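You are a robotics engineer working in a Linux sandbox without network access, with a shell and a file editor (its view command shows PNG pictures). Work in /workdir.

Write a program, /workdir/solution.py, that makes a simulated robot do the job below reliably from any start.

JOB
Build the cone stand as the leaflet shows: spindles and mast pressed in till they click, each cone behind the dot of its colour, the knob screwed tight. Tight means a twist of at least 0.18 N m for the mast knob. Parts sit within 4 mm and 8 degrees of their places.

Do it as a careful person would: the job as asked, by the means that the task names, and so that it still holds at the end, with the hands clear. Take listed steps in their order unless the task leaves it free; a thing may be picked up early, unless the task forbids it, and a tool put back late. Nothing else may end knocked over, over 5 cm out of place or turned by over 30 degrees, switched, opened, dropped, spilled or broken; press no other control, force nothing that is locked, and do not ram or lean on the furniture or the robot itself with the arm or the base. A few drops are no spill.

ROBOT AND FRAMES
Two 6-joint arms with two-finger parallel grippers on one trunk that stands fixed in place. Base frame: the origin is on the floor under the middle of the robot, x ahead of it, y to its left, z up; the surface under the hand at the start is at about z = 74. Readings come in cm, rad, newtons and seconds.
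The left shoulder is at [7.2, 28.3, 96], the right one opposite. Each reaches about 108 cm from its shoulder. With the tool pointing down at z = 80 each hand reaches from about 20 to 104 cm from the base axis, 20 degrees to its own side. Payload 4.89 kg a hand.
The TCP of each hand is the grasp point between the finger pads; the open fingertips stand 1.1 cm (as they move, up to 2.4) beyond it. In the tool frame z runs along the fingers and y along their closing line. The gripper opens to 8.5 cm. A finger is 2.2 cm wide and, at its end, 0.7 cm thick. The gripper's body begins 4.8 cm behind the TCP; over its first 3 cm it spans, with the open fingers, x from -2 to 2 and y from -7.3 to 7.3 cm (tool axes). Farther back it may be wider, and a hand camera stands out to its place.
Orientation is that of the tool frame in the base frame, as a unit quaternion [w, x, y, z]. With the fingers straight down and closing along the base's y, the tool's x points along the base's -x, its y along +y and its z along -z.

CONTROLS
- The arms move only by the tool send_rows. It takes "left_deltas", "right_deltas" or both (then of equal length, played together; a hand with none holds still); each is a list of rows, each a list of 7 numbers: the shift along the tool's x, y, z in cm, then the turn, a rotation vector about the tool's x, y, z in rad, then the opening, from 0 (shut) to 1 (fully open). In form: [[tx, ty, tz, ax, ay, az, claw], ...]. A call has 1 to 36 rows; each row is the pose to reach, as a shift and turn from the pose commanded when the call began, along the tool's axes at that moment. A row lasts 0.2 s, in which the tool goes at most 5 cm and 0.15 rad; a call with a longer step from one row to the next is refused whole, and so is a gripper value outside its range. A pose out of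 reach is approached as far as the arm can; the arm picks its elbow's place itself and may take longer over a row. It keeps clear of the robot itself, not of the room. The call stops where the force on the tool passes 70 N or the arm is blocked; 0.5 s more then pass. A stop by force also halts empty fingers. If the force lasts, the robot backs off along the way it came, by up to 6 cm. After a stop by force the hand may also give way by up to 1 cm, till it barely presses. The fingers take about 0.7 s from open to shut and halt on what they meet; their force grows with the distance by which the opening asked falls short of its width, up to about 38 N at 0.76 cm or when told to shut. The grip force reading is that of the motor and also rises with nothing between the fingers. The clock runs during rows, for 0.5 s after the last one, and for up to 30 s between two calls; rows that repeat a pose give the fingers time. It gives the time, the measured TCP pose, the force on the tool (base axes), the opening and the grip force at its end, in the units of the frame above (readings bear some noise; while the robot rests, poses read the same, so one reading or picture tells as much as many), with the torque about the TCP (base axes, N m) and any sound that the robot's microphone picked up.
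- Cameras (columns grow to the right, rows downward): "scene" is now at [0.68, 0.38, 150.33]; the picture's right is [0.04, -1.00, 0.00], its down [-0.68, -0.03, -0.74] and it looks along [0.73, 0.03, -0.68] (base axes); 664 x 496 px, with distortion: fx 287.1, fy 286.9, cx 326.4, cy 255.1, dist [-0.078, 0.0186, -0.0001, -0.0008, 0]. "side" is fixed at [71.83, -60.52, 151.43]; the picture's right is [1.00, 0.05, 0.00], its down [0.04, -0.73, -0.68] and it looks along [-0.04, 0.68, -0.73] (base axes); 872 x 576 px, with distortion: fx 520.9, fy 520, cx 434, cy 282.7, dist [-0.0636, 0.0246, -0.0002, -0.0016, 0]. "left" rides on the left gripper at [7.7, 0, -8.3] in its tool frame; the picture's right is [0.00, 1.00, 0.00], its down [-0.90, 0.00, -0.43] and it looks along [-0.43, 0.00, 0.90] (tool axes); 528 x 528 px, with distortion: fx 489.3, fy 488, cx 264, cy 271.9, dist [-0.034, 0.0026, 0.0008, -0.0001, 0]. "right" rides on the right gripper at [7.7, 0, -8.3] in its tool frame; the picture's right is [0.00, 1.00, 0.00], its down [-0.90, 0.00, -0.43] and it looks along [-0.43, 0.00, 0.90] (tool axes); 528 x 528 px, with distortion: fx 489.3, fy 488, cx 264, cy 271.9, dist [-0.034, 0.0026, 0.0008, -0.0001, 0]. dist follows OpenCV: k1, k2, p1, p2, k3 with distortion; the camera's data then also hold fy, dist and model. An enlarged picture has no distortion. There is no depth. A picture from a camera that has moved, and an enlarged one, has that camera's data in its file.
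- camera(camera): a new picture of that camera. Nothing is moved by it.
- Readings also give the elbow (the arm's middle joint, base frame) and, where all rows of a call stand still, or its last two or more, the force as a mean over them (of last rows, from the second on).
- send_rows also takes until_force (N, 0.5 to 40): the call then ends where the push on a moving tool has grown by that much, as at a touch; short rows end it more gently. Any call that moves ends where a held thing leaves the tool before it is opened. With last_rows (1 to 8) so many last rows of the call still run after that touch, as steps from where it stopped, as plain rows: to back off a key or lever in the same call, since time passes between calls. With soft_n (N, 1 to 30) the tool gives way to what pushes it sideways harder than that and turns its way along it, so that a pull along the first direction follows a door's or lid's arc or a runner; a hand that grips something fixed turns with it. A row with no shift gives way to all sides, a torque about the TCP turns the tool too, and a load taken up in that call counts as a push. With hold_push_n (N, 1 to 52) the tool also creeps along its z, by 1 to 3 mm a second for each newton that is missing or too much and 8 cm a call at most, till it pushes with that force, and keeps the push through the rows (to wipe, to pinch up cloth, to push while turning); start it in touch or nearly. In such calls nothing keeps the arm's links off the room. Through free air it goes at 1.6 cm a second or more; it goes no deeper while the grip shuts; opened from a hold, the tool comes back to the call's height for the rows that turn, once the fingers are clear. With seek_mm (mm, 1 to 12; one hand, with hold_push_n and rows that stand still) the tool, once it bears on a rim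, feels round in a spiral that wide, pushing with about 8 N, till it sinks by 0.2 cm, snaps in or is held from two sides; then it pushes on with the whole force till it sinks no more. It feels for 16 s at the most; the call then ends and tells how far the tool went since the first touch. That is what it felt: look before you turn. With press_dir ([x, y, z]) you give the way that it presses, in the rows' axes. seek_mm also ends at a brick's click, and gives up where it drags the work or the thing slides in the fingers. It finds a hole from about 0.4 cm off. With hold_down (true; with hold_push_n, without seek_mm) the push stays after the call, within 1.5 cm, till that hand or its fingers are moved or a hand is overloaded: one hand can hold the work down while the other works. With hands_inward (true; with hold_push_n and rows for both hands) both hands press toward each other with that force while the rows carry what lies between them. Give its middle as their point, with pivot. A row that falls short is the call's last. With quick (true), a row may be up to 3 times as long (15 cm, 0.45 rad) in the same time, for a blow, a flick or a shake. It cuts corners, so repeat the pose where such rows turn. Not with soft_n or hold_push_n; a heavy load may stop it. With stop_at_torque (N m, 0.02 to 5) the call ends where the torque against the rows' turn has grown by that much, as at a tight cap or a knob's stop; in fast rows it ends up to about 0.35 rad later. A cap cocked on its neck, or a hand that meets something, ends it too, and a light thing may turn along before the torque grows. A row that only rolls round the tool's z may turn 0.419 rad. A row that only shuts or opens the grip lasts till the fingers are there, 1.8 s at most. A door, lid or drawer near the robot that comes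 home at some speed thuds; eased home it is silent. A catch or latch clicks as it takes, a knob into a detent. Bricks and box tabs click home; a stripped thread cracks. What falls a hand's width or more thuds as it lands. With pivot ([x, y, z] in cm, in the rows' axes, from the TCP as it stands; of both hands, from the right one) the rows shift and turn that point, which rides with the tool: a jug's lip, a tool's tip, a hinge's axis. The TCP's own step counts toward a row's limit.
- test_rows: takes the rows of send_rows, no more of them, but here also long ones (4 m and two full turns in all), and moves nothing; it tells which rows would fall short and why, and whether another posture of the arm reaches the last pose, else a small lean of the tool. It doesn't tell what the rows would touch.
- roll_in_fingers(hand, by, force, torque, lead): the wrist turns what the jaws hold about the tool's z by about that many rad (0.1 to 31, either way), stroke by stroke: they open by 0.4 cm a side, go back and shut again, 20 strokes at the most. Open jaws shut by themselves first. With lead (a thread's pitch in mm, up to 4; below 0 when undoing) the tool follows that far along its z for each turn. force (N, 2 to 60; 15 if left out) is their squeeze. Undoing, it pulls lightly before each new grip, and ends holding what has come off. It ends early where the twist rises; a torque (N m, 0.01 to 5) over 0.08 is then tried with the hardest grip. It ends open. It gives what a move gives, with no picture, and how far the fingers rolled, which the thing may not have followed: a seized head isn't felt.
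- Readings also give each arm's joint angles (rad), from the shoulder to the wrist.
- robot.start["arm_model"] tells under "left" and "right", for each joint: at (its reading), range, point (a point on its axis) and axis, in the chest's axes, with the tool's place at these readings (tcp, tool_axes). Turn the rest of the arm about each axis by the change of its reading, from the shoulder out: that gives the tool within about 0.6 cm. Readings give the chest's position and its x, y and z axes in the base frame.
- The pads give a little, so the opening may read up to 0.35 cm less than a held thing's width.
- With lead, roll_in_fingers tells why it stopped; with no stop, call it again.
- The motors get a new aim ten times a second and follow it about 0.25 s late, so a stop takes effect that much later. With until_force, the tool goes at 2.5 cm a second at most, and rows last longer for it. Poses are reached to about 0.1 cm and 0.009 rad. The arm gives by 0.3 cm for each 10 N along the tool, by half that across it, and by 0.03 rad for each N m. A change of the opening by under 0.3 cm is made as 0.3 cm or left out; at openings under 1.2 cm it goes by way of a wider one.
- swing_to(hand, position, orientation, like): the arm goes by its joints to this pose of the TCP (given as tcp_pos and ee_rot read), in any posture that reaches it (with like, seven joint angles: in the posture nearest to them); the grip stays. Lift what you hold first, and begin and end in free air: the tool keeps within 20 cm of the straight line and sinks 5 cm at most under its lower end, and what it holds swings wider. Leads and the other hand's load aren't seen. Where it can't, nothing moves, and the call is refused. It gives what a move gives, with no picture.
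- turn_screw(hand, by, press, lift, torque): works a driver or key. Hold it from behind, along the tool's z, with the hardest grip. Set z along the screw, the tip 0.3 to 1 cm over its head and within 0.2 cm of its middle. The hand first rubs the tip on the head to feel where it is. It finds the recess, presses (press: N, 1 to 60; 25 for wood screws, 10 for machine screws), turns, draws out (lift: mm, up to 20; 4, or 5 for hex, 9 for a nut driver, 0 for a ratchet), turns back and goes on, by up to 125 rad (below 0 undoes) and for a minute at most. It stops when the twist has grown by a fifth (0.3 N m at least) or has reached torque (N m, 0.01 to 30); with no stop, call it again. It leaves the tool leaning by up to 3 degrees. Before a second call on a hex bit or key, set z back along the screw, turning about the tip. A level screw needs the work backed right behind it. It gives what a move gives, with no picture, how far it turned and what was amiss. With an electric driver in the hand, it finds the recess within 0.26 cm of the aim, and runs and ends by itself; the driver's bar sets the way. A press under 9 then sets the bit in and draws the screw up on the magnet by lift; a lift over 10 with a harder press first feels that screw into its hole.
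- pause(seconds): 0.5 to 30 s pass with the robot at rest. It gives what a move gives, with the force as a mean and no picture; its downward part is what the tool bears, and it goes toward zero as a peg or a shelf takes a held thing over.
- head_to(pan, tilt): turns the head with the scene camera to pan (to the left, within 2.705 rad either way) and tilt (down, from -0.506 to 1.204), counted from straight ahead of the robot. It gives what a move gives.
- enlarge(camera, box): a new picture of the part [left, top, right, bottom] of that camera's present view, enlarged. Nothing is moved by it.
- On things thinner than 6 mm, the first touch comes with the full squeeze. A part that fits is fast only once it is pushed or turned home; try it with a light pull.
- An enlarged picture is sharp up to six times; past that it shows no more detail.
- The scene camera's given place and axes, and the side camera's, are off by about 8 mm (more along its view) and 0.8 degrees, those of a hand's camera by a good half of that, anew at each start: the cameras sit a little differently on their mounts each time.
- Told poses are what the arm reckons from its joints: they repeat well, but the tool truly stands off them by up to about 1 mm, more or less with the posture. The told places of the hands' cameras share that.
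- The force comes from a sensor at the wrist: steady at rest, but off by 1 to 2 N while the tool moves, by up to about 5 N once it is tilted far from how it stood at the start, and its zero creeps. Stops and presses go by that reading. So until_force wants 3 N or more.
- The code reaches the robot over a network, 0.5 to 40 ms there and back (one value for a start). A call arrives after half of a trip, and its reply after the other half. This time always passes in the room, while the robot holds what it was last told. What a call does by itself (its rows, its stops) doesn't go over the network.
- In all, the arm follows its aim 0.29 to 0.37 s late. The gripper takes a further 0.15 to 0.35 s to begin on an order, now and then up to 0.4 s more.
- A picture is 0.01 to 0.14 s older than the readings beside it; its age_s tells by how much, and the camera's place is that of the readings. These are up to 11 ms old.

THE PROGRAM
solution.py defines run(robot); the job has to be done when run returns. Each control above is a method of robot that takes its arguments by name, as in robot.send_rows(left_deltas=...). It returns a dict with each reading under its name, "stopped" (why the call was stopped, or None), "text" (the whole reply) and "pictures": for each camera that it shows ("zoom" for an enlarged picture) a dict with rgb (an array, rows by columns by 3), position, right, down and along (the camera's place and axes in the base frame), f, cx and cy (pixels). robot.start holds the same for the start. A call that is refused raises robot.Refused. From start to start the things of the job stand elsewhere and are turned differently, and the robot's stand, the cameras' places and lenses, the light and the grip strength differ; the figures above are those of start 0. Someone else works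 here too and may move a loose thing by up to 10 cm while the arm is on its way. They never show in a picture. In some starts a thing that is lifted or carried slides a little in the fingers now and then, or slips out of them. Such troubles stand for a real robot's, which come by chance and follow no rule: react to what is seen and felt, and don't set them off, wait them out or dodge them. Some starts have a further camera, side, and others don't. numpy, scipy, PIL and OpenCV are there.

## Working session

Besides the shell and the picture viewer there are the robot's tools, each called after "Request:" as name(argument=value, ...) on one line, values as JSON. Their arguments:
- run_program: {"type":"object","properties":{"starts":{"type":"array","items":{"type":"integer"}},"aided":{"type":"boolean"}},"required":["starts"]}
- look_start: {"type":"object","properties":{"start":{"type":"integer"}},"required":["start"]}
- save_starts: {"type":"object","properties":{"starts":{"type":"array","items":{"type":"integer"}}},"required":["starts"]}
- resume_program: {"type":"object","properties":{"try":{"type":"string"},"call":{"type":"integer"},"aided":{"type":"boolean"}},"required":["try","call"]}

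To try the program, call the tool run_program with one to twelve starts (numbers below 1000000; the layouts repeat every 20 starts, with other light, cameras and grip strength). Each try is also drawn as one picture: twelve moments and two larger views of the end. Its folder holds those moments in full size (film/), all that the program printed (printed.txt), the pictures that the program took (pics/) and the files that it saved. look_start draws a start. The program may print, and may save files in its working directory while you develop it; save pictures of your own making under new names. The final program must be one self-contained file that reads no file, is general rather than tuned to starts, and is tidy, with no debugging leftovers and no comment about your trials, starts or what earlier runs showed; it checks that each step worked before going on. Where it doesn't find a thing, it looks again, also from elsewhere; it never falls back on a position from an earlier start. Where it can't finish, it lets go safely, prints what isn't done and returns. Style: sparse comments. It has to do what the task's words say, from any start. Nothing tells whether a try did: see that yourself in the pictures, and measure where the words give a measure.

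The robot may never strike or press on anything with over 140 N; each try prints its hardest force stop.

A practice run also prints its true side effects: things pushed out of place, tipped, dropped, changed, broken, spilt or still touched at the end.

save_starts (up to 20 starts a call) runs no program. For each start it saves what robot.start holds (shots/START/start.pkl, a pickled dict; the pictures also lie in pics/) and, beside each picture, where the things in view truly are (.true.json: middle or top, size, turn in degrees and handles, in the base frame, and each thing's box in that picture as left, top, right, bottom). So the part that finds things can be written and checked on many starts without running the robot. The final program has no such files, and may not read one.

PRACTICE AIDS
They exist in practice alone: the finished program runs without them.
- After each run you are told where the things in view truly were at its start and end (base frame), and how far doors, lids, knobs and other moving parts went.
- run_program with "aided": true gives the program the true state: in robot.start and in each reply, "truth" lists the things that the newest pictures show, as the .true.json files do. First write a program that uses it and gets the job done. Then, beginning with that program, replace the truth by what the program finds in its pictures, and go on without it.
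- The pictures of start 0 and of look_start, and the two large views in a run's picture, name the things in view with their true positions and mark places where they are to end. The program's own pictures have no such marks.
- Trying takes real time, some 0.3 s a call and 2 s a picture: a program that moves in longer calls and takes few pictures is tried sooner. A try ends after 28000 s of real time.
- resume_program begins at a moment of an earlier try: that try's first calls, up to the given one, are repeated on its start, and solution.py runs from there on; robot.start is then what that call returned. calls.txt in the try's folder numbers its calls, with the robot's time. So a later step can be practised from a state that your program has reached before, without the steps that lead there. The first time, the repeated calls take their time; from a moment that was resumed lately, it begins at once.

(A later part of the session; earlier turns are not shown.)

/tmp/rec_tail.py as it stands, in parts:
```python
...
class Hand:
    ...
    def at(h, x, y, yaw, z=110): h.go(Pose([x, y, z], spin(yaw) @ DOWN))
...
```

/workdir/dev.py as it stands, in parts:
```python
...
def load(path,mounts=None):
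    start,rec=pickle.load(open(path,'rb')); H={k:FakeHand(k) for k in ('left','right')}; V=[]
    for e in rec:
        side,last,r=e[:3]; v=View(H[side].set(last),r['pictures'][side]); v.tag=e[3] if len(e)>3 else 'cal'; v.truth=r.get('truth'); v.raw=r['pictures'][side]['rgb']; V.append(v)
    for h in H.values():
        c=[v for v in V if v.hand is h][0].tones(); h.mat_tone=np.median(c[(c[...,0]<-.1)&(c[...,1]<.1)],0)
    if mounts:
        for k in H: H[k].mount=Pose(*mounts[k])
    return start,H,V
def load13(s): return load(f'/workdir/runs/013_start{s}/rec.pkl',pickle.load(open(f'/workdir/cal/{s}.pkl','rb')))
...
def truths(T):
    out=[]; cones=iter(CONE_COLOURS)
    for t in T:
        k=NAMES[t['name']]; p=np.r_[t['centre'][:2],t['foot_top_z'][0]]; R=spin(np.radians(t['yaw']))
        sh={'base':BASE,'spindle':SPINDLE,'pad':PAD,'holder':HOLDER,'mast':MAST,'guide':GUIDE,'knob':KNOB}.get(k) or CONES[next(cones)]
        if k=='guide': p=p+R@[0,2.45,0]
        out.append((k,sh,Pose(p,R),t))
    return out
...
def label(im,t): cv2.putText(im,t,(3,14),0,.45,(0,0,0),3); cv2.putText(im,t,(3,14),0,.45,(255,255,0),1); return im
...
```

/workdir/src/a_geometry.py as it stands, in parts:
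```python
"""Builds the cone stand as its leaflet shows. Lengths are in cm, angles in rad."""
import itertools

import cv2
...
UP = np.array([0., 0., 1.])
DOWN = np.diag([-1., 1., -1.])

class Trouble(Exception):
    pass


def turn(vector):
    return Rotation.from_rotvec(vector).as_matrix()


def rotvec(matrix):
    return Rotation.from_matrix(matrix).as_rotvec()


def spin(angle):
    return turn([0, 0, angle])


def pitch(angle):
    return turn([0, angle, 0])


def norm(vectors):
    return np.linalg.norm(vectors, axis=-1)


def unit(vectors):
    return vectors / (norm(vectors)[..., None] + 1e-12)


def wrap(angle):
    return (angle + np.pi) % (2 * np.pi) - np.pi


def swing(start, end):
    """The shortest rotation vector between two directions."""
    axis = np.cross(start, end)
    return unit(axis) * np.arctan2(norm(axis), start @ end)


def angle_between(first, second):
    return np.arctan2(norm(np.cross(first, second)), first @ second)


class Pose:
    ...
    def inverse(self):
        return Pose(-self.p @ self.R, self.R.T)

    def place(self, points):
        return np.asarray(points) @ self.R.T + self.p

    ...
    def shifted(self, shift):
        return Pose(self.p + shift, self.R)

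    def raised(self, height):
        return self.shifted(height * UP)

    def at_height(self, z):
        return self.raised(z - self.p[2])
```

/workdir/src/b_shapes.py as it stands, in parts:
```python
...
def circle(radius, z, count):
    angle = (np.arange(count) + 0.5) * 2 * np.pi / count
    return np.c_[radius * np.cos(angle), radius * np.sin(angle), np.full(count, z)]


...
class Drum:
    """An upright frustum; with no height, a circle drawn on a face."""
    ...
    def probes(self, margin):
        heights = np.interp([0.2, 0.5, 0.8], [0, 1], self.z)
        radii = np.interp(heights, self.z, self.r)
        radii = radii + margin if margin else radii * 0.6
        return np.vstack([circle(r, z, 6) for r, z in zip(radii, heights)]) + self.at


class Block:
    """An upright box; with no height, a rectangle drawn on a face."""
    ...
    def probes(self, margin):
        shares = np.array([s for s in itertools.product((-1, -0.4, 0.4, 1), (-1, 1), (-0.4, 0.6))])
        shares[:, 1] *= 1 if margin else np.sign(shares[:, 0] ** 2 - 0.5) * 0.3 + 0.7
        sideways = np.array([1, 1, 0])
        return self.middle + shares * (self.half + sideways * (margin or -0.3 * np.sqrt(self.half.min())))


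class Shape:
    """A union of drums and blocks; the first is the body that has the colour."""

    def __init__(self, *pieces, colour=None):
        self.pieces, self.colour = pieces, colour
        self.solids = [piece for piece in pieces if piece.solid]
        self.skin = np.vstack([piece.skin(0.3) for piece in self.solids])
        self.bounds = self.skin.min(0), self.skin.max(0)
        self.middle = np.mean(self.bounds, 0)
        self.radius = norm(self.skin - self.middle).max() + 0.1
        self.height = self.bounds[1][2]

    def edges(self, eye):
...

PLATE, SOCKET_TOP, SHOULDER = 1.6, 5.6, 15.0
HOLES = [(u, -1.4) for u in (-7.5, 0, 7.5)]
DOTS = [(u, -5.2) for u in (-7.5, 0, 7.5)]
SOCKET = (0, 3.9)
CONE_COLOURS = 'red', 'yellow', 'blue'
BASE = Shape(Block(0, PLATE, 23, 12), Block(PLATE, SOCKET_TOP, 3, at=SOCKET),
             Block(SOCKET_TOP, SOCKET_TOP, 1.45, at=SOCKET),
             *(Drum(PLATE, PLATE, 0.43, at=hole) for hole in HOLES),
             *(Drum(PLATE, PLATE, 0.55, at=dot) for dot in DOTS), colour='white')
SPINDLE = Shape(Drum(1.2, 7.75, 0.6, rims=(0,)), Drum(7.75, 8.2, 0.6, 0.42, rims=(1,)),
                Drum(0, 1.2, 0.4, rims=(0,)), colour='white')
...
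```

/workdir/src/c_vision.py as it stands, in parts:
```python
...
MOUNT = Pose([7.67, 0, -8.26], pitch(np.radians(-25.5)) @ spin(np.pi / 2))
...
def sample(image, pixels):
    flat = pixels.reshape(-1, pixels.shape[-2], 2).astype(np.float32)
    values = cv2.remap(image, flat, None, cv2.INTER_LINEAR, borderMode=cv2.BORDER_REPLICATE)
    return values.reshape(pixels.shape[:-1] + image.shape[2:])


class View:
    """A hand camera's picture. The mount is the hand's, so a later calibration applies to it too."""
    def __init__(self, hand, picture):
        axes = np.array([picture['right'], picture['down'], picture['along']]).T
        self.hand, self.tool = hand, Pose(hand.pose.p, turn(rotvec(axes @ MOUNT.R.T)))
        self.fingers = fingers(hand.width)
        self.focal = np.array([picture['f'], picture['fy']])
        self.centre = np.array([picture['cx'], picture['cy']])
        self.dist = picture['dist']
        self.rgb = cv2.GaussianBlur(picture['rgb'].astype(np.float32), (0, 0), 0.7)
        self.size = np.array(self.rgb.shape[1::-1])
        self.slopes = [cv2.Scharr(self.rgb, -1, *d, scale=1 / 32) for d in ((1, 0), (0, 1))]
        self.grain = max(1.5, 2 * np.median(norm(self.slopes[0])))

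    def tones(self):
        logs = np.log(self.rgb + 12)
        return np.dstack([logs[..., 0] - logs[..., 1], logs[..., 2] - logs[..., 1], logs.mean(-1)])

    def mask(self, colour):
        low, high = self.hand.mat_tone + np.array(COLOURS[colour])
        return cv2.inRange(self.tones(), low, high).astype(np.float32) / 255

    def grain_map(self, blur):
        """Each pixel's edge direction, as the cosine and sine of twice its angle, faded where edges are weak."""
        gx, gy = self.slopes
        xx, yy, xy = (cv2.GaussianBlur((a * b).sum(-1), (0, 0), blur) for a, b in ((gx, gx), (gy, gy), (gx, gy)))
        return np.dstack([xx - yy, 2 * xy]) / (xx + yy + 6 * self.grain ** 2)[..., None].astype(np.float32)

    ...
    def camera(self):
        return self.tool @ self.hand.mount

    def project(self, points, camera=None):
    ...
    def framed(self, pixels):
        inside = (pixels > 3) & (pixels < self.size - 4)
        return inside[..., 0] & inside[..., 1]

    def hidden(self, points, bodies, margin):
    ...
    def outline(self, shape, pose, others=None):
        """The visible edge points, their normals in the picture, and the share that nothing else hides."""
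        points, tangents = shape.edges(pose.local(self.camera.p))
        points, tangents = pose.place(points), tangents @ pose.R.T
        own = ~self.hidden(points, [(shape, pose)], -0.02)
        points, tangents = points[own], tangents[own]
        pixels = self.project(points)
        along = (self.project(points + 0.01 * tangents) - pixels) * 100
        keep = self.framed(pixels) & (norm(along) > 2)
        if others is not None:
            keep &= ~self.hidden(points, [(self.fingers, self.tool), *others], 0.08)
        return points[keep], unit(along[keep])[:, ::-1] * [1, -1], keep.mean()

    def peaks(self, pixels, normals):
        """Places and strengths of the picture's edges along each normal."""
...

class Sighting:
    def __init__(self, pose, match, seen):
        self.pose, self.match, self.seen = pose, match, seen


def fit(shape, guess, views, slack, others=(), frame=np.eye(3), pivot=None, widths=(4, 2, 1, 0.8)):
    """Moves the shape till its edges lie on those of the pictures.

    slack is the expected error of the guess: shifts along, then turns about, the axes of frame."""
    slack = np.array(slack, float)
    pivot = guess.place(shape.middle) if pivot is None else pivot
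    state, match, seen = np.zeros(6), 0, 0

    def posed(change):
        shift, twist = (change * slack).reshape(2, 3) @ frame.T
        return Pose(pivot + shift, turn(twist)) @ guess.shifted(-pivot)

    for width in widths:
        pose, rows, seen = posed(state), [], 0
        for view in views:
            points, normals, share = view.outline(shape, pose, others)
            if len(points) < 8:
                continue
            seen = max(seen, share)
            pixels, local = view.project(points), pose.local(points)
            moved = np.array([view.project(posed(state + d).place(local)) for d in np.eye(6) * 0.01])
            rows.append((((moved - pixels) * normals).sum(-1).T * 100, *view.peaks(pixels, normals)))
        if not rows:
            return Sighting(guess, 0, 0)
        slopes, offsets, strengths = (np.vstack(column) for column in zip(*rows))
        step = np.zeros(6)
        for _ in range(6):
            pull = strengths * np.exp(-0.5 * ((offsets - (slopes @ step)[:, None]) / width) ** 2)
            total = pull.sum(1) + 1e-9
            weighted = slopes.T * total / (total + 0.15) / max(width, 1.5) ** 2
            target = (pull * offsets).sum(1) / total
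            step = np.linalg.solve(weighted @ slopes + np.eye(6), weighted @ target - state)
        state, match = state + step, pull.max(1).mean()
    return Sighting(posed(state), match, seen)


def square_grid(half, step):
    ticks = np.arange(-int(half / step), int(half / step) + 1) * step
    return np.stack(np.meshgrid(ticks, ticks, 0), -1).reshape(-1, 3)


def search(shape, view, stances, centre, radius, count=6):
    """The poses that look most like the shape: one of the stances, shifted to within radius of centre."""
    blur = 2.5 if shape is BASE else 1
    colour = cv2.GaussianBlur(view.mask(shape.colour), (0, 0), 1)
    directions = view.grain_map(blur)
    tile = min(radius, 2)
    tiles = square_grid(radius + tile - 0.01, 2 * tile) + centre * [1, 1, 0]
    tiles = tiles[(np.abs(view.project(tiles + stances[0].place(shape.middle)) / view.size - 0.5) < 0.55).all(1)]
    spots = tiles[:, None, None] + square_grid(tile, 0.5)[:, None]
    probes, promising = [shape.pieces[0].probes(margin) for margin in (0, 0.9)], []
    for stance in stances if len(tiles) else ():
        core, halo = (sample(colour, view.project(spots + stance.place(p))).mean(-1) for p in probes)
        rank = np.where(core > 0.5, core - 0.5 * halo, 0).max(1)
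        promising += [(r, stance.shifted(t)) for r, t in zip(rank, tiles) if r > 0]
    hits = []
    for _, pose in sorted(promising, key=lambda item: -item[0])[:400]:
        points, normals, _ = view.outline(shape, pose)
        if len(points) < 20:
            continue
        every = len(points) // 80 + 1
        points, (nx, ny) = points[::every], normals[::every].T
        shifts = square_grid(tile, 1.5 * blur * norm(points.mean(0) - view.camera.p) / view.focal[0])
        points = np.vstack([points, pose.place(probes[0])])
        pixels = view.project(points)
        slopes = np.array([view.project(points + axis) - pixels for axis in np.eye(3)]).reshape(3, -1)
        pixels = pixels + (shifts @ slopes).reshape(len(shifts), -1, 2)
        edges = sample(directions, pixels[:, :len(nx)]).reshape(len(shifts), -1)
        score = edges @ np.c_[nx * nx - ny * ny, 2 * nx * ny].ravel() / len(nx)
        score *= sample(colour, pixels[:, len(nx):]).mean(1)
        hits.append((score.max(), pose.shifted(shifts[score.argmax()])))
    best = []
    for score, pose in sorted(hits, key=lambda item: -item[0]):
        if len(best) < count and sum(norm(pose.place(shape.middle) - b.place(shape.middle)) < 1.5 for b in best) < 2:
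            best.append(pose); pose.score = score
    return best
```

View /workdir/v/a.png

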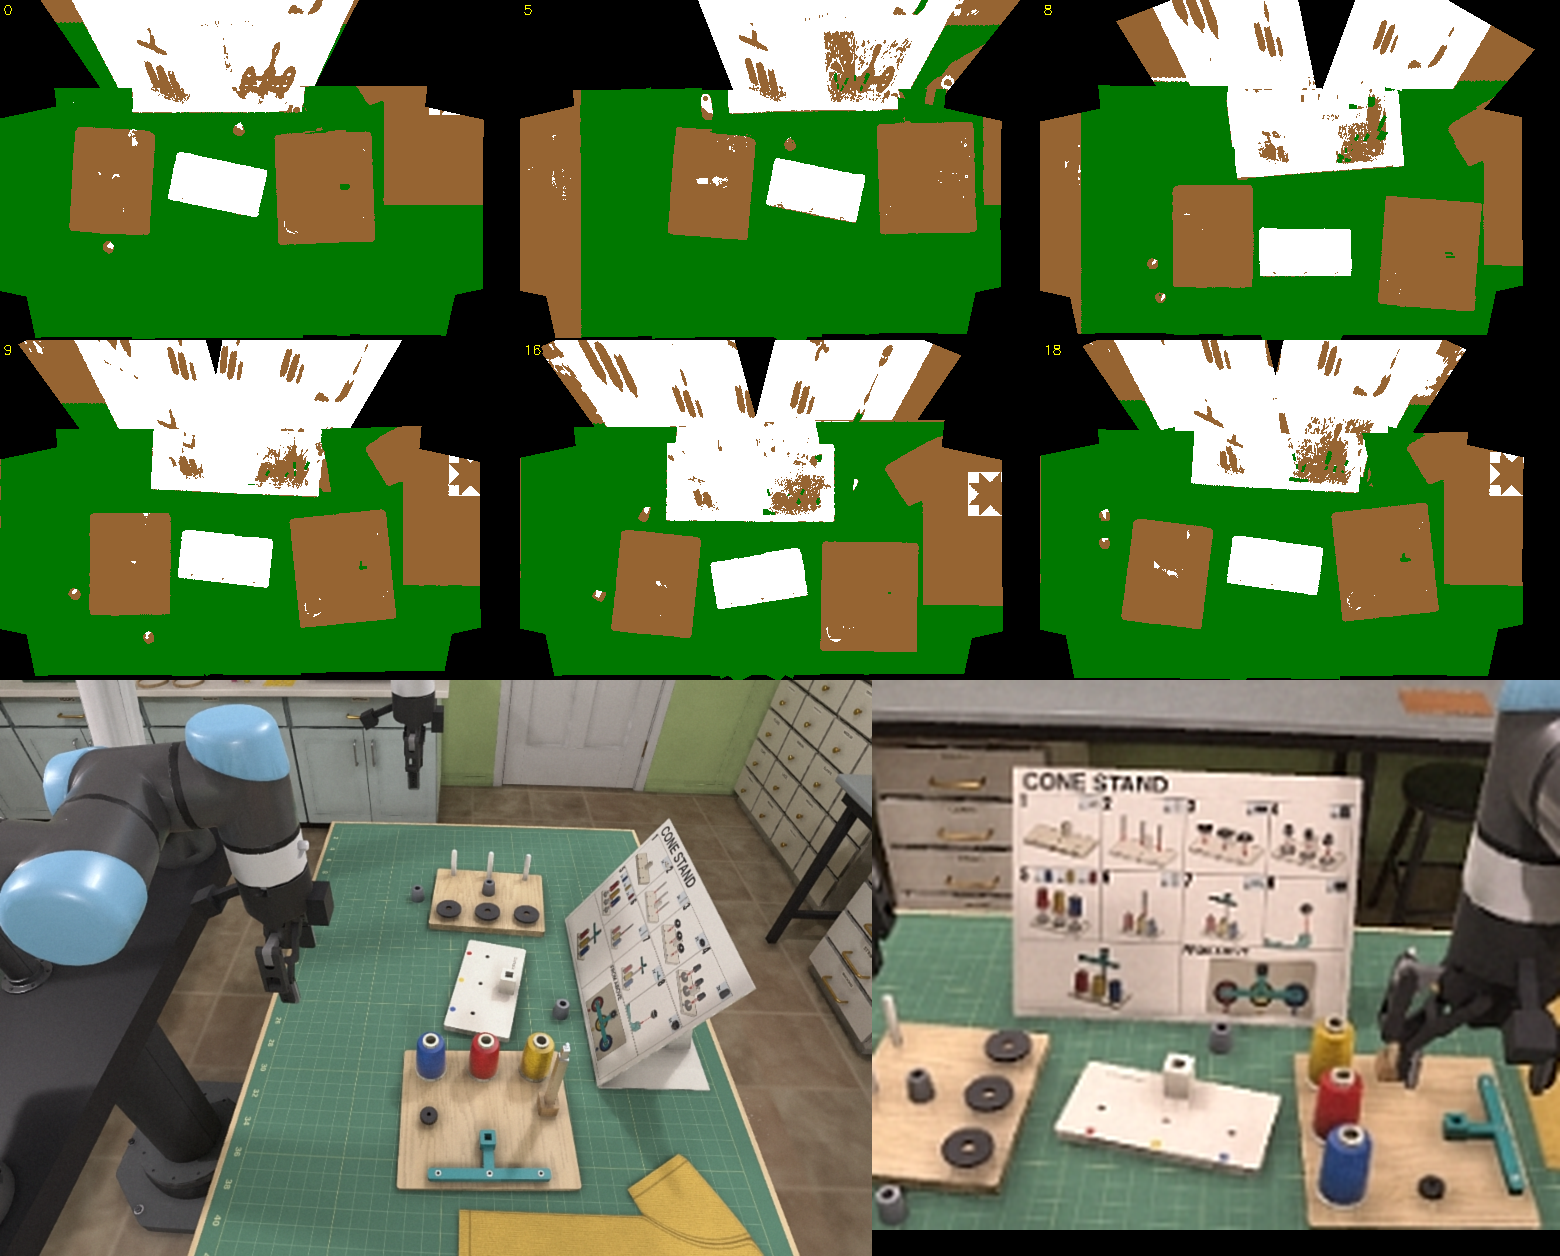

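```bash
cd /workdir && df -h . | tail -1 && python3 - <<'EOF'
p='src/b_shapes.py'; s=open(p).read()
s=s.replace('''PLATE, SOCKET_TOP''','''class Group:
    """Shapes fixed to one another."""

    def __init__(self, members):
        self.members = members
        skin = np.vstack([pose.place(shape.skin) for shape, pose in members])
        self.middle = (skin.min(0) + skin.max(0)) / 2
        self.radius = norm(skin - self.middle).max()

    def edges(self, eye):
        found = [(pose, *shape.edges(pose.local(eye))) for shape, pose in self.members]
        return np.vstack([pose.place(p) for pose, p, _ in found]), np.vstack([t @ pose.R.T for pose, _, t in found])

    def contains(self, points, margin):
        return np.any([shape.contains(pose.local(points), margin) for shape, pose in self.members], 0)


PLATE, SOCKET_TOP''',1)
a=s.index("SPINDLE = Shape")
s=s[:a]+'''BASE_MARKS = np.array([(*mark, PLATE) for mark in HOLES + DOTS] + [(*SOCKET, SOCKET_TOP)])


class Kind:
    """A kind of part. Heights count from its foot.

    grip: the height at which it is held, and how far behind the fingertips that point lies
    play: how much higher it may be held
    entry: how far above its seat it meets what it goes onto or into
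    twists: the ways it can be held, about its axis; sides: how many of them are alike
    rests: the other ways it can lie, as the tilt of its axis and the height of its foot"""

    def __init__(self, name, shape, width, grip, play, entry, sides=24, twists=None, rests=(), squeeze=0., clicks=False):
        self.name, self.shape, self.width, self.grip, self.play = name, shape, width, grip, play
        self.entry, self.sides, self.rests, self.squeeze, self.clicks = entry, sides, rests, squeeze, clicks
        self.alike = np.arange(sides) * 2 * np.pi / sides
        self.twists = twists or self.alike
        self.opening = width + 1.7


SPINDLE = Kind('spindle', Shape(Drum(1.2, 7.75, 0.6, rims=(0,)), Drum(7.75, 8.2, 0.6, 0.42, rims=(1,)),
                                Drum(0, 1.2, 0.4, rims=(0,)), colour='white'),
               width=1.2, grip=(6.7, 1.0), play=0.9, entry=1.2, rests=[(np.pi / 2, 0.6)], clicks=True)
PAD = Kind('felt pad', Shape(Drum(0, 0.6, 2.8, 2.77), Drum(0.6, 0.6, 0.66), colour='black'),
           width=5.4, grip=(0.3, 0.45), play=0.35, entry=7.0, squeeze=5.25)
HOLDER = Kind('cone holder', Shape(Drum(0, 2.8, 1.55, 1.28, rims=(0,)), Drum(2.8, 3.1, 1.28, 1.15, rims=(1,)),
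                                   Drum(3.1, 3.1, 0.655), Drum(0, 0, 0.655), colour='grey'),
              width=2.95, grip=(1.5, 0.8), play=0.6, entry=6.4, rests=[(1.667, 1.54), (np.pi, 3.1)])
CONES = {colour: Kind(f'{colour} cone',
                      Shape(Drum(0.35, 7.55, 2.6, 2.2, rims=(0,)), Drum(7.55, 7.85, 2.2, 2.05, rims=(1,)),
                            Drum(0, 0.35, 2.68, rims=(0,)), Drum(7.85, 8.5, 1.25, rims=(1,)), Drum(8.5, 8.5, 0.82),
                            colour=colour),
                      width=4.75, grip=(6.6, 1.0), play=0.6, entry=6.4, rests=[(1.635, 2.7)])
         for colour in CONE_COLOURS}
MAST = Kind('mast', Shape(Block(0, SHOULDER, 1.38), Block(SHOULDER, 17.05, 0.98), Drum(17.05, 17.9, 0.28, rims=()),
                          Drum(17.9, 18.1, 0.28, 0.21, rims=(1,)), colour='metal'),
            width=1.4, grip=(13.7, 1.0), play=0.9, entry=4.0, sides=4, rests=[(np.pi / 2, 0.7)], clicks=True)
GUIDE = Kind('thread guide', Shape(Block(0, 1.1, 18, 1.6, at=(0, -5.25)), Block(0, 1.1, 1.58, 3.3, at=(0, -2.8)),
                                   Block(0, 2.2, 2.36), Block(2.2, 2.2, 1.06), Block(0, 0, 1.06), colour='teal'),
             width=2.4, grip=(1.3, 0.9), play=0.6, entry=3.1, sides=1, twists=(np.pi / 2, -np.pi / 2))
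KNOB = Kind('knob', Shape(Drum(0.45, 1.6, 1.39, 1.37), Drum(0, 0.45, 0.83, rims=(0,)), Drum(1.6, 1.6, 0.335),
                          Drum(0, 0, 0.335), colour='black'),
            width=2.7, grip=(1.05, 0.5), play=0.4, entry=0.9, rests=[(np.pi / 2, 1.39), (np.pi, 1.6)])
KIT = {**dict.fromkeys(CONES.values(), 1), MAST: 1, PAD: 3, SPINDLE: 3, HOLDER: 3, GUIDE: 1, KNOB: 1}


class Part:
    def __init__(self, kind):
        self.kind, self.shape = kind, kind.shape
        self.pose = None
        self.seat = None
        self.last_seen = None
        self.failed_grips = []

    @property
    def middle(self):
        return self.pose.place(self.shape.middle)

    @property
    def span(self):
        heights = self.pose.place(self.shape.skin)[:, 2]
        return heights.min(), heights.max()


def fingertip(width):
    """How far the fingertips stand beyond the TCP."""
    return 1.1 + 0.91 * (np.sqrt(5.715 ** 2 - (width / 2 - 0.45) ** 2) - 4.27)


@functools.lru_cache(maxsize=64)
def fingers(width, opening):
    """The room that the fingers take on their way between two openings."""
    tip, sweep, pieces = fingertip(width), (opening - width) / 2, []
    for side in -1, 1:
        for low, high, breadth, inner, outer in ((tip - 0.6, tip, 2.2, 0, 0.7), (tip - 4, tip - 0.6, 2.2, 0, 1.45),
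                                                 (-4.8, tip - 3.9, 3.6, -0.3, 3.1)):
            middle = side * (width + sweep + inner + outer) / 2
            pieces.append(Block(low, high, breadth, outer + sweep - inner, at=(0, middle)))
    return Shape(*pieces, spacing=0.5)


PALM = Shape(Block(-8, -5.3, 4, 14.6), Drum(-16, -8, 4.2), Block(-11.8, -7.7, 17, 4, at=(2.4, 0)), spacing=0.9)
'''
s=s.replace("def __init__(self, *pieces, colour=None):","def __init__(self, *pieces, colour=None, spacing=0.3):").replace("piece.skin(0.3)","piece.skin(spacing)")
s=s.replace("        self.height = self.bounds[1][2]\n","")
open(p,'w').write(s)
p='src/a_geometry.py'; s=open(p).read()
s=s.replace("import itertools\n","import functools\nimport itertools\n")
open(p,'w').write(s)

p='src/c_vision.py'; s=open(p).read()
s=s.replace("fingers(hand.width)","fingers(hand.width, hand.width)")
s=s.replace('''        self.grain = max(1.5, 2 * np.median(norm(self.slopes[0])))

    def tones(self):
        logs = np.log(self.rgb + 12)
        return np.dstack([logs[..., 0] - logs[..., 1], logs[..., 2] - logs[..., 1], logs.mean(-1)])
''','''        self.grain = max(1.5, 2 * np.median(norm(self.slopes[0])))
        logs = np.log(self.rgb + 12)
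        self.tones = np.dstack([logs[..., 0] - logs[..., 1], logs[..., 2] - logs[..., 1], logs.mean(-1)])
''').replace("self.tones()","self.tones")
a=s.index("class Sighting:"); b=s.index("def square_grid")
s=s[:a]+'''class Sighting:
    """A pose, with how well its edges match in the two views that suit it best."""

    def __init__(self, pose, matches=()):
        self.pose, self.views = pose, len(matches)
        self.match = np.mean(sorted(matches)[-2:]) if self.views else 0


def fit(shape, guess, views, slack, others=(), frame=np.eye(3), pivot=None, widths=(4, 2, 1, 0.8), seen=0.2):
    """Moves the shape till its edges lie on those of the pictures that show at least the share seen of them.

    slack is the expected error of the guess: shifts along, then turns about, the axes of frame."""
    slack = np.array(slack, float)
    pivot = guess.place(shape.middle) if pivot is None else pivot
    state = np.zeros(6)

    def posed(change):
        shift, twist = (change * slack).reshape(2, 3) @ frame.T
        return Pose(pivot + shift, turn(twist)) @ guess.shifted(-pivot)

    for width in widths:
        pose, nudged, rows = posed(state), [posed(state + d) for d in np.eye(6) * 0.01], {}
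        for view in views:
            points, normals, share = view.outline(shape, pose, others)
            if len(points) >= 12 and share >= seen:
                pixels, local = view.project(points), pose.local(points)
                moved = view.project(np.array([other.place(local) for other in nudged]))
                rows[view] = ((moved - pixels) * normals).sum(-1).T * 100, *view.peaks(pixels, normals)
        if not rows:
            return Sighting(guess)
        views = list(rows)
        slopes, offsets, strengths = (np.vstack(column) for column in zip(*rows.values()))
        step = np.zeros(6)
        for _ in range(6):
            pull = strengths * np.exp(-0.5 * ((offsets - (slopes @ step)[:, None]) / width) ** 2)
            total = pull.sum(1) + 1e-9
            weighted = slopes.T * total / (total + 0.15) / max(width, 1.5) ** 2
            target = (pull * offsets).sum(1) / total
            step = np.linalg.solve(weighted @ slopes + np.eye(6), weighted @ target - state)
        state = state + step
    matches = np.split(pull.max(1), np.cumsum([len(row[0]) for row in rows.values()])[:-1])
    return Sighting(posed(state), [match.mean() for match in matches])


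'''+s[b:]
a=s.index("def search(")
s=s[:a]+'''def search(shape, view, stances, centre, radius, count=6):
    """The poses that look most like the shape: one of the stances, its body shifted to within radius of centre."""
    coarse = 2.5 if shape is BASE else 1
    mask = view.mask(shape.colour)
    colour, directions = cv2.GaussianBlur(mask, (0, 0), 1), view.directions(coarse)
    core, halo = (shape.pieces[0].probes(margin) for margin in (0, 0.9))
    stances = [stance.shifted(-stance.place(core.mean(0)) * FLAT) for stance in stances]

    tile = min(radius, 2)
    tiles = square_grid(radius + tile - 0.01, 2 * tile) + centre * FLAT
    middles = tiles + stances[0].place(core.mean(0))
    pixels, scales = view.project(middles), view.focal[0] / norm(middles - view.camera.p)
    to_colour = sample(cv2.distanceTransform(np.uint8(mask == 0), cv2.DIST_L2, 3), pixels) / scales
    tiles = tiles[(np.abs(pixels / view.size - 0.5) < 0.55).all(1) & (to_colour < 4)]
    spots = tiles[:, None, None] + square_grid(tile, min(0.5 * coarse, 1))[:, None]
    promising = []
    for stance in stances if len(tiles) else ():
        inside, outside = (sample(colour, view.project(spots + stance.place(p))).mean(-1) for p in (core, halo))
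        ranks = np.where(inside > 0.45, inside - 0.45 * outside, 0).max(1)
        promising += [(rank, stance.shifted(shift)) for rank, shift in zip(ranks, tiles) if rank > 0]

    hits = []
    for _, pose in sorted(promising, key=lambda item: -item[0])[:150 if shape is BASE else 500]:
        points, normals, _ = view.outline(shape, pose)
        if len(points) < 20:
            continue
        every = len(points) // 80 + 1
        points, (nx, ny) = np.vstack([points[::every], pose.place(core)]), normals[::every].T
        shifts = square_grid(tile, max(0.07, 1.5 * coarse * norm(points.mean(0) - view.camera.p) / view.focal[0]))
        pixels = view.project(points)
        slopes = np.array([view.project(points + axis) - pixels for axis in np.eye(3)]).reshape(3, -1)
        pixels = pixels + (shifts @ slopes).reshape(len(shifts), -1, 2)
        edges = sample(directions, pixels[:, :len(nx)]).reshape(len(shifts), -1)
        score = edges @ np.c_[nx * nx - ny * ny, 2 * nx * ny].ravel() / len(nx)
        score *= sample(colour, pixels[:, len(nx):]).mean(1)
        hits.append((score.max(), pose.shifted(shifts[score.argmax()])))

    best = []
    for score, pose in sorted(hits, key=lambda item: -item[0]):
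        rivals = sum(norm(pose.place(shape.middle) - other.place(shape.middle)) < 1.5 for other in best)
        if score > 0.12 and len(best) < count and rivals < (1 if len(stances) == 1 else 3):
            best.append(pose)
    return best


def tint(shape, pose, view):
    """The share of the shape's body that has its colour."""
    pixels = view.project(pose.place(shape.pieces[0].probes(0)))
    return sample(view.mask(shape.colour), pixels).mean()
'''
s=s.replace("def grain_map(self, blur)","def directions(self, blur)")
s=s.replace("        return np.dstack([xx - yy, 2 * xy]) / (xx + yy + 6 * self.grain ** 2)[..., None].astype(np.float32)","        return np.float32(np.dstack([xx - yy, 2 * xy]) / (xx + yy + 6 * self.grain ** 2)[..., None])")
s=s.replace('''        if others is not None:
            keep &= ~self.hidden(points, [(self.fingers, self.tool), *others], 0.08)''','''        if others is not None:
            keep[keep] = ~self.hidden(points[keep], [(self.fingers, self.tool), *others], 0.08)''')
s=s.replace('''        points, tangents = shape.edges(pose.local(self.camera.p))
''','''        points, tangents = shape.edges(pose.local(self.camera.p))
''')
open(p,'w').write(s)
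p='src/a_geometry.py'; s=open(p).read()
s=s.replace("DOWN = ","FLAT = np.array([1., 1., 0.])\nDOWN = ")
s=s.replace('''def angle_between(first, second):
    return np.arctan2(norm(np.cross(first, second)), first @ second)
''','''def angle_between(first, second):
    return np.arccos(np.clip(first @ second, -1, 1))
''')
open(p,'w').write(s)
EOF
cat > src/d_hand.py <<'EOF'


# The arms

FULL_OPENING = 8.5
ROLL_LIMIT = 2.8
LINK_SKIN = 6.5 * np.vstack([-UP, circle(0.7, -0.7, 6), circle(1, 0, 8)])


class Hand:
    def __init__(self, robot, side):
        self.robot, self.side, self.reply = robot, side, robot.start
        self.opening = min(self.width, FULL_OPENING)
        self.mount, self.mat_tone = MOUNT, None
        self.load, self.hold = None, None
        self.sounds = []

        model = robot.start['arm_model'][side]
        joints, tcp = (np.array(model[key]) + robot.start['chest position'] for key in ('point', 'tcp'))
        across = np.array(model['axis'][1]) * np.sign(model['axis'][1][1])
        axis = np.array(model['tool_axes'])[:, 2]
        self.shoulder = joints[0]
        self.links = norm(np.cross(joints[[3, 4]] - joints[[1, 3]], across))
        self.wrist_aside = (joints[5] - joints[0]) @ across
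        self.wrist_ahead = (tcp - joints[5]) @ unit(np.cross(axis, across))
        self.tool_length = (tcp - joints[5]) @ axis
        self.home = Pose([42, 50 * np.sign(self.shoulder[1]), self.shoulder[2] + 13], DOWN)

    def read(self, name):
        return np.array(self.reply[f'{self.side}_{name}'], float)

    @property
    def pose(self):
        return Pose(self.read('tcp_pos'), Rotation.from_quat(np.roll(self.read('ee_rot'), -1)).as_matrix())

    @property
    def width(self):
        return float(self.read('gripper_width'))

    def joints(self, pose):
        """The wrist's three joints for a tool pose, from the tool back, and the arm's heading."""
        wrist = pose.p - self.tool_length * pose.axis
        x, y, _ = wrist - self.shoulder
        heading = np.arctan2(y, x) - np.arcsin(self.wrist_aside / max(np.hypot(x, y), 15))
        across = np.array([-np.sin(heading), np.cos(heading), 0])
        knuckle = wrist - self.wrist_ahead * unit(np.cross(pose.axis, across))
        return wrist, knuckle, knuckle - self.wrist_aside * across, heading

    def spare_reach(self, pose):
        return self.links.sum() - norm(self.joints(pose)[2] - self.shoulder)

    def roll(self, pose):
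        wrist, knuckle = self.joints(pose)[:2]
        x, y, _ = (knuckle - wrist) @ pose.R
        return np.arctan2(y, x)

    def within_reach(self, pose, spare=0.5):
        while (lack := spare - self.spare_reach(pose)) > 0:
            pose = pose.shifted(-(lack + 0.05) * unit((pose.p - self.shoulder) * FLAT))
        return pose

    def body(self, pose, jaws):
        """Points on the fingers, the gripper, the wrist and the forearm."""
        wrist, knuckle, end, _ = self.joints(pose)
        reach, (upper, fore) = end - self.shoulder, self.links
        along = min((upper ** 2 - fore ** 2) / (2 * norm(reach)) + norm(reach) / 2, upper)
        upward = unit(UP - unit(reach) * unit(reach)[2])
        elbow = self.shoulder + along * unit(reach) + np.sqrt(upper ** 2 - along ** 2) * upward
        chain = [(wrist + 5 * pose.axis, wrist, 2), (wrist, knuckle, 4), (knuckle, end, 5), (end, elbow, 12)]
        links = (np.vstack([np.linspace(*link) for link in chain])[:, None] + LINK_SKIN).reshape(-1, 3)
        return np.vstack([pose.place(jaws.skin), pose.place(PALM.skin), links])

    def path(self, start, end):
        """Poses a row apart. The tool turns the way that keeps the wrist within its range."""
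        ends = []
        for pose in start, end:
            lean = swing(-UP, pose.axis)
            level, heading = turn(-lean) @ pose.R @ DOWN, self.joints(pose)[3]
            ends.append(np.r_[pose.p, lean, heading + wrap(np.arctan2(level[1, 0], level[0, 0]) - heading)])
        change = ends[1] - ends[0]
        count = int(max(norm(change[:3]) / 3.5, (norm(change[3:6]) + abs(change[6])) / 0.135)) + 1
        states = np.linspace(*ends, count + 1)[1:]
        return [self.within_reach(Pose(s[:3], turn(s[3:6]) @ spin(s[6]) @ DOWN)) for s in states]

    def send(self, steps, **options):
        """Plays steps, each a shift and a rotation vector in the tool's axes. Tells whether the call was stopped."""
        rows = np.c_[np.array(steps, float), np.full(len(steps), self.opening / FULL_OPENING)]
        self.reply = self.robot.send_rows(**{f'{self.side}_deltas': rows.tolist()}, **options)
        for text in self.reply['text'].splitlines():
            if text.startswith('heard'):
                self.sounds += re.findall('snap|click|pop|crack', text)
        return self.reply['stopped'] is not None

    def follow(self, poses, **options):
        back = self.pose.inverse()
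        steps = [back @ pose for pose in poses]
        return self.send([np.r_[step.p, rotvec(step.R)] for step in steps], **options)

    def go(self, goal):
        for _ in range(5):
            poses = self.path(self.pose, goal)
            if self.follow(poses[:21] + poses[:21][-1:] * 2):
                raise Trouble(f'the {self.side} hand was stopped: {self.reply["stopped"]}')
            if len(poses) <= 21 and norm(self.pose.p - poses[-1].p) < 0.6:
                return
        raise Trouble(f'the {self.side} hand does not get where it should')

    def settle(self, goal, point=(0, 0, 0)):
        """Goes to goal and corrects till the given point of the tool is exactly where it should be."""
        self.go(goal)
        for _ in range(2):
            error = goal.place(point) - self.pose.place(point)
            if angle_between(goal.axis, self.pose.axis) > 0.006:
                self.go(goal)
            elif norm(error * [1, 1, 0.3]) > 0.025:
                self.follow([self.pose.shifted(error)] * 3)

    def lower(self, z, force=5, gently=0.6):
        """Sinks straight to z, slowly over the last stretch, or till it touches. Gives how far it fell short."""
        pose = self.pose
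        drop = pose.p[2] - z
        if drop > 0:
            fast = max(drop - gently, 0)
            depths = np.r_[np.linspace(0, fast, int(np.ceil(fast / 2)) + 1)[1:],
                           np.linspace(fast, drop, int(np.ceil((drop - fast) / 0.15)) + 1)[1:], drop]
            self.follow([pose.raised(-depth) for depth in depths], until_force=force)
        return self.pose.p[2] - z

    def press(self, force, rows=8, **options):
        self.send(np.zeros((rows, 6)), hold_push_n=force, press_dir=(-UP @ self.pose.R).tolist(), **options)

    def set_opening(self, opening):
        if opening != self.opening:
            self.opening = opening
            self.send(np.zeros((1, 6)))

    def look(self):
        view = View(self, self.robot.camera(camera=self.side)['pictures'][self.side])
        green = (view.tones[..., 0] < -0.1) & (view.tones[..., 1] < 0.1)
        if self.mat_tone is None and green.any():
            self.mat_tone = np.median(view.tones[green], 0)
        return view
EOF
sed -i 's/^import itertools$/import itertools\nimport re/' src/a_geometry.py
cat > src/e_table.py <<'EOF'


# Obstacles and grips

CELL, CORNER, CELLS = 0.25, np.array([20., -85.]), np.array([420, 680])
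TRAY_HEIGHT = 1.7
TILTS = 0, 0.15, -0.15, 0.3, -0.3, 0.45, -0.45
STEEP_TILTS = 0.65, -0.65, 0.8, -0.8, 0.95, -0.95, 1.1, -1.1, 1.25, -1.25


def cells(points):
    index = np.clip(np.rint((points[..., :2] - CORNER) / CELL).astype(int), 0, CELLS - 1)
    return index[..., 0], index[..., 1]


def disc(radius):
    return cv2.getStructuringElement(cv2.MORPH_ELLIPSE, (2 * round(radius / CELL) + 1,) * 2)


class Table:
    """Where the mat is bare, where something flat lies on it, and where the leaflet rises."""

    def __init__(self, views, base):
        self.z = base.p[2]
        self.points = np.dstack([np.moveaxis(np.indices(CELLS), 0, -1) * CELL + CORNER, np.full(CELLS, self.z)])
        seen, mat, white = np.zeros((3, *CELLS))
        for view in views:
            pixels = view.project(self.points)
            free = np.ones(view.rgb.shape[:2], np.float32)
            for piece in view.fingers.pieces:
                corners = view.project(view.tool.place(piece.skin(9)))
                cv2.fillConvexPoly(free, cv2.convexHull(np.int32(corners)), 0)
            shown = view.framed(pixels) & (sample(free, pixels) > 0.5)
            smooth = cv2.medianBlur(np.uint8(view.mask('mat')), 7)
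            seen += shown
            mat += shown & (sample(smooth, pixels) > 0)
            white += shown & (sample(view.mask('white'), pixels) > 0.5)
        covered = cv2.morphologyEx(np.uint8(mat <= 0.15 * seen), cv2.MORPH_CLOSE, disc(0.25))
        self.covered = (covered & cv2.dilate(cv2.morphologyEx(covered, cv2.MORPH_OPEN, disc(2)), disc(1))) > 0

        paper = self.covered & (white > 0.5 * seen) & ~BASE.contains(base.local(self.points), 1.5)
        paper = cv2.morphologyEx(cv2.morphologyEx(np.uint8(paper), cv2.MORPH_OPEN, disc(0.5)), cv2.MORPH_CLOSE, disc(2))
        labels = ndimage.label(paper)[0]
        paper = (labels > 0) & (np.bincount(labels.ravel())[labels] * CELL ** 2 > 120)
        behind = np.maximum.accumulate(paper, 0).cumsum(0) * CELL
        self.leaflet = np.where(behind > 0, np.minimum(1 + 1.8 * behind, 27), 0)

    def heights(self, floor=None):
        """Flat things count as high as a tray, unless a part that stands on one shows them to be lower."""
        flat = TRAY_HEIGHT if floor is None or floor < self.z + 0.4 else min(floor - self.z, TRAY_HEIGHT)
        return np.float32(self.z + np.maximum(self.covered * flat, self.leaflet))


class Relief:
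    """The height of all that is in the way, widened by a few margins."""
    MARGINS = 0.25, 0.75, 1.5, 2.75

    def __init__(self, heights, bodies):
        for shape, pose in bodies:
            skin = pose.place(shape.skin)
            np.maximum.at(heights, cells(skin), skin[:, 2])
        self.layers = np.dstack([cv2.dilate(heights, disc(margin)) for margin in self.MARGINS])

    def depth(self, points):
        return (self.layers[cells(points)] - points[:, 2:]).max(0)


def grip_pose(kind, twist, tilt):
    """The tool's pose in the part's frame."""
    R = spin(twist) @ DOWN @ pitch(tilt)
    return Pose(kind.grip[0] * UP - R[:, 2] * (fingertip(kind.width) - kind.grip[1]), R)


def rate(hand, tool, kind, relief):
    """The cost of gripping or letting go at this pose, and the lift that keeps the fingers off what is below."""
    lean = angle_between(tool.axis, -UP)
    if lean > 1.3 or abs(tool.R[2, 1]) > 0.3:
        return np.inf, 0
    spare, roll = hand.spare_reach(tool.raised(max(kind.entry, 4) + 1.5)), abs(hand.roll(tool))
    if spare < 0.7 or roll > ROLL_LIMIT - 0.3 * lean:
        return np.inf, 0
    depth = relief.depth(hand.body(tool, fingers(kind.width, kind.opening)))
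    lift = max(0, depth[0] + 0.1)
    if lift > kind.play:
        return np.inf, 0
    crowding = np.clip(depth[1:] - lift, 0, 0.5) @ [8, 3, 0.8]
    strain = 0.25 * max(0, 3 - spare) + 0.01 * norm(tool.p - hand.shoulder) + 0.15 * roll
    return crowding + 2 * lift + 5 * lean + 20 * abs(tool.R[2, 1]) + strain, lift


def best_release(hand, hold, kind, goal, relief, twists):
    """The cost and the twist of the best way to bring a held part to goal."""
    def cost(twist):
        tool = goal @ Pose(R=spin(twist)) @ hold.inverse()
        wound = 2 * (ROLL_LIMIT - hand.roll(tool)) if kind is KNOB and twists is kind.alike else 0
        return rate(hand, tool, kind, relief)[0] + wound
    return min((cost(twist), twist) for twist in twists)
EOF
```

```text
/dev/vda        252G  2.2G   80G   3% /
```

```bash
cd /workdir && python3 - <<'EOF'
p='src/e_table.py'; s=open(p).read()
a=s.index("def best_release")
s=s[:a]+'''def best_release(hand, grip, kind, goals, relief, screwing):
    """The cost of the best of these goals, and its number. Screwing wants an upright tool that is wound back."""
    costs = []
    for goal in goals:
        tool = goal @ grip
        cost = rate(hand, tool, kind, relief)[0]
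        if screwing:
            cost += 2 * (ROLL_LIMIT - hand.roll(tool)) if angle_between(tool.axis, -UP) < 0.1 else np.inf
        costs.append(cost)
    return min(costs), int(np.argmin(costs))
'''
open(p,'w').write(s)
p='src/b_shapes.py'; s=open(p).read()
s=s.replace('''    twists: the ways it can be held, about its axis; sides: how many of them are alike
''','''    sides: in how many turns about its axis it is alike; twists: the turns at which the fingers fit on it
''')
s=s.replace("sides=24, twists=None, rests=(), squeeze=0., clicks=False):","sides=24, twists=(0,), rests=(), squeeze=0., clicks=False):")
s=s.replace('''        self.alike = np.arange(sides) * 2 * np.pi / sides
        self.twists = twists or self.alike
        self.opening = width + 1.7
''','''        self.twists, self.alike, self.opening = twists, turns(sides), width + 1.7

    def stances(self, z, fallen):
        """Lists of the poses in which it can stand, or lie, at height z."""
        many = turns(int(14 * self.shape.radius) + 8)
        if not fallen:
            return [[Pose(z * UP, turned.R) for turned in {1: many, 4: turns(12)[:3]}.get(self.sides, turns(1))]]
        return [[turned @ Pose((z + height) * UP, pitch(tilt)) for turned in (many if tilt < 3 else turns(1))]
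                for tilt, height in self.rests]
''')
open(p,'w').write(s)
p='src/a_geometry.py'; s=open(p).read()
s+='''

def turns(count):
    return [Pose(R=spin(2 * np.pi * k / count)) for k in range(count)]
'''
open(p,'w').write(s)
EOF
cat > src/f_builder.py <<'EOF'


# The job

TABLE_Z = 74.
SURVEY = (48, -30), (68, -30), (68, 30), (48, 30), (48, 0), (66, 0)
WIDE_SURVEY = (58, 48), (76, 16), (58, 14), (36, 20), (36, -20), (58, -14), (76, -16), (58, -52)
CALIBRATION = (0, 0, -0.35), (-1.2, 0, -0.1), (0, 0.35, 0), (1.2, 0, -0.1), (0, -0.35, 0)
LIKELY, SURE = 0.36, 0.48
TIGHT = 0.25


class Builder:
    def __init__(self, robot):
        self.hands = [Hand(robot, side) for side in ('left', 'right')]
        self.parts = [Part(kind) for kind, count in KIT.items() for _ in range(count)]
        self.base, self.table = None, None
        self.high = self.hands[0].home.p[2]

    # What is where

    def bodies(self, but=()):
        placed = [(part.shape, part.pose) for part in self.parts if part.pose is not None and part not in but]
        return [(BASE, self.base), *placed]

    def relief(self, but=(), floor=None):
        return Relief(self.table.heights(floor), self.bodies(but))

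    def set_base(self, pose):
        self.base = Pose(pose.p, turn(swing(pose.axis, UP)) @ pose.R)
        for part in self.parts:
            if part.seat is not None:
                part.pose = self.base @ part.seat

    def find_base(self, views, centre, radius, others=()):
        stances = [turned.raised(self.table.z if self.table else TABLE_Z) for turned in turns(72)]
        for view in views:
            sightings = [fit(BASE, pose, [view], [0.5, 0.5, 0.7, 0.002, 0.002, 0.05], others, widths=(8, 4, 2, 1, 0.8),
                             seen=0.4) for pose in search(BASE, view, stances, centre, radius)]
            best = max(sightings, key=lambda sighting: sighting.match, default=None)
            if best and best.match > SURE:
                self.set_base(best.pose)
                return True
        return False

    def track_base(self, hand, view):
        """Measures the stand anew and gives its pose as this hand sees it."""
        fixed = [part for part in self.parts if part.seat is not None and part.kind in (SPINDLE, MAST, GUIDE)]
        stand = Group([(BASE, Pose())] + [(part.shape, part.seat) for part in fixed])
        others = self.bodies(but=fixed)[1:] + ([(hand.load.shape, view.tool @ hand.hold)] if hand.load else [])
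        slack, best = [0.4, 0.4, 0.1, 0.002, 0.002, 0.02], None
        for shift in sorted(square_grid(0.6, 0.6), key=norm):
            sighting = fit(stand, self.base.shifted(shift), [view], slack, others, widths=(8, 4, 2, 1, 0.8), seen=0.05)
            best = sighting if best is None or sighting.match > best.match else best
            if best.match > SURE:
                break
        if best.match < 0.3:
            raise BaseMoved('the base is not where it was')
        self.set_base(best.pose)
        return best.pose

    def slack(self, kind, pose, shift, height, lean=0.001):
        free_to_turn = kind.sides < 24 or abs(pose.axis[2]) < 0.9
        return [shift, shift, height, lean, lean, 0.1 if free_to_turn else 0.001]

    def find(self, kind, views, centre, radius, more_views=()):
        """Gives poses to the parts of this kind that have none, as far as the pictures show them."""
        missing = [part for part in self.parts if part.kind is kind and part.pose is None]
        shape, others, found = kind.shape, self.bodies(), []
        known = [other.place(body.middle) for body, other in others]

        def distinct():
            kept = []
            for sighting in sorted(found, key=lambda sighting: -sighting.match):
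                middle = sighting.pose.place(shape.middle)
                if all(norm(middle - other.pose.place(shape.middle)) > kind.width for other in kept):
                    kept.append(sighting)
            return kept[:len(missing)]

        for fallen, view in itertools.product((False, True), views):
            sure = [sighting.pose for sighting in distinct() if sighting.match > SURE]
            if len(sure) == len(missing):
                break
            taken = np.array(known + [pose.place(shape.middle) for pose in sure])
            for stances in kind.stances(self.table.z + (1.7 if kind is PAD and radius > 30 else 0.6), fallen):
                for pose in search(shape, view, stances, centre, radius):
                    if norm(taken - pose.place(shape.middle)).min() < 1.4:
                        continue
                    slack, widths = self.slack(kind, pose, 0.7, 1), (8, 4, 2, 1, 0.8)
                    first = fit(shape, pose, [view], slack, others, seen=0.4)
                    if first.match > 0.28 and tint(shape, first.pose, view) > 0.4:
                        sighting = fit(shape, first.pose, [*views, *more_views], slack, others, widths=widths, seen=0.5)
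                        if sighting.match > LIKELY and self.table.can_bear(shape, sighting.pose):
                            found.append(sighting)
        for part, sighting in zip(missing, distinct()):
            part.pose = sighting.pose

    def examine(self, part, views):
        """Measures a loose part's pose from close by."""
        shape, others = part.shape, self.bodies(but=[part])
        body = part.pose.place(shape.pieces[0].probes(0).mean(0))
        guesses = [part.pose] + (search(shape, views[0], [part.pose], body, 2, 1) if len(views) == 1 else [])
        best = max((fit(shape, guess, views, self.slack(part.kind, guess, 0.3, 0.3), others, widths=(6, 3, 1.5, 0.8))
                    for guess in guesses), key=lambda sighting: sighting.match)
        leaning = fit(shape, best.pose, views, self.slack(part.kind, best.pose, 0.3, 0.4, 0.15), others,
                      widths=(6, 3, 1.5, 0.8))
        best = leaning if leaning.match > best.match + 0.1 else best
        if best.match < LIKELY or tint(shape, best.pose, views[0]) < 0.25:
            part.lose(part.middle)
            raise Trouble(f'the {part.kind.name} is not where it was')
        part.pose = best.pose

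    # Looking round

    def clear_for(self, hand):
        for other in self.hands:
            if other is not hand:
                self.park(other)

    def rise(self, hand, z):
        if hand.pose.p[2] < z - 0.2:
            hand.go(hand.pose.at_height(z))

    def park(self, hand):
        if norm(hand.pose.p - hand.home.p) > 1:
            self.rise(hand, self.high - 7)
            hand.go(hand.home)

    def overview(self, x, y, yaw=0, hand=None):
        pose = Pose([x, y, self.high], spin(yaw) @ DOWN)
        hand = hand or max(self.hands, key=lambda hand: hand.spare_reach(pose) + 10 * (hand.pose.p[0] > 45))
        self.clear_for(hand)
        self.rise(hand, self.high - 7)
        hand.opening = hand.opening if hand.load else FULL_OPENING
        hand.go(pose)
        return hand.look()

    def look_from_two_sides(self, point, hand=None):
        return [self.overview(point[0] - 8, point[1] + 9 * side, -0.6 * side, hand) for side in (1, -1)]

    def calibrate(self, hand):
        """Finds how the camera sits on the hand from several views of the base, and gives those views."""
        self.clear_for(hand)
        middle, views = self.base.place(BASE_MARKS.mean(0)), []
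        heading = spin(hand.joints(Pose(middle, DOWN))[3])
        for yaw, aside, ahead in CALIBRATION:
            axes = heading @ turn([aside, ahead, 0]) @ spin(yaw) @ DOWN @ MOUNT.R
            pose = Pose(middle, axes) @ Pose(-35 * UP) @ MOUNT.inverse()
            hand.go(pose.at_height(max(pose.p[2], self.base.p[2] + 24.5)))
            views.append(hand.look())

        def unpack(x):
            return MOUNT @ Pose(x[:3], turn(x[3:6])), Pose(self.base.p + x[6:9], spin(x[9]) @ self.base.R)

        def errors(x):
            mount, base = unpack(x)
            misses = [view.project(base.place(BASE_MARKS), view.tool @ mount) - pixels for view, pixels in marks]
            return np.r_[np.ravel(misses), x[:3] / 3, x[3:6] / 0.03]

        base = self.base
        for shifts in square_grid(1, 1), [0], [0]:
            marks = []
            for view in views:
                best = max((fit(BASE, base.shifted(shift), [view], [1, 1, 1, 0.01, 0.01, 0.02],
                                widths=(8, 4, 2, 1, 0.8), seen=0.6) for shift in shifts), key=lambda s: s.match)
                if best.match > SURE:
                    marks.append((view, view.project(best.pose.place(BASE_MARKS))))
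            if len(marks) < 4:
                return []
            result = least_squares(errors, np.zeros(10), loss='soft_l1', f_scale=0.5)
            hand.mount, base = unpack(result.x)
        self.set_base(base)
        return views if np.std(result.fun) < 0.5 else []

    def survey(self):
        for hand in self.hands:
            self.rise(hand, self.high)
        views = [self.overview(x, y, hand=self.hands[y < 0]) for x, y in SURVEY]
        centre, further, close_views = np.array([70., 0, 0]), list(WIDE_SURVEY), []
        fresh = views[::-1]
        for hand in self.hands:
            while not (found := fresh is None or self.find_base(fresh, centre, 60)) or not (new := self.calibrate(hand)):
                if not further:
                    raise Trouble('the base was not found')
                fresh = [self.overview(*spot) for spot in ([SURVEY[-1]] if found else []) + [further.pop(0)]]
                views += fresh
            close_views, fresh = close_views + new, None
        self.table = Table(views + close_views, self.base)
        for kind in KIT:
            self.find(kind, views[::-1] if kind in (PAD, SPINDLE, HOLDER) else views, centre, 60, close_views)
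        return close_views

    def hunt(self, part):
        """Looks for a part, first where it was last seen, then over the whole table."""
        if part.last_seen is not None:
            self.find(part.kind, self.look_from_two_sides(part.last_seen), part.last_seen, 20)
        for x, y in sorted(SURVEY + WIDE_SURVEY, key=lambda spot: norm(np.array(spot) + [10, 0] - part.hint[:2])):
            if any(other.kind is part.kind and other.pose is not None and other.seat is None for other in self.parts):
                return
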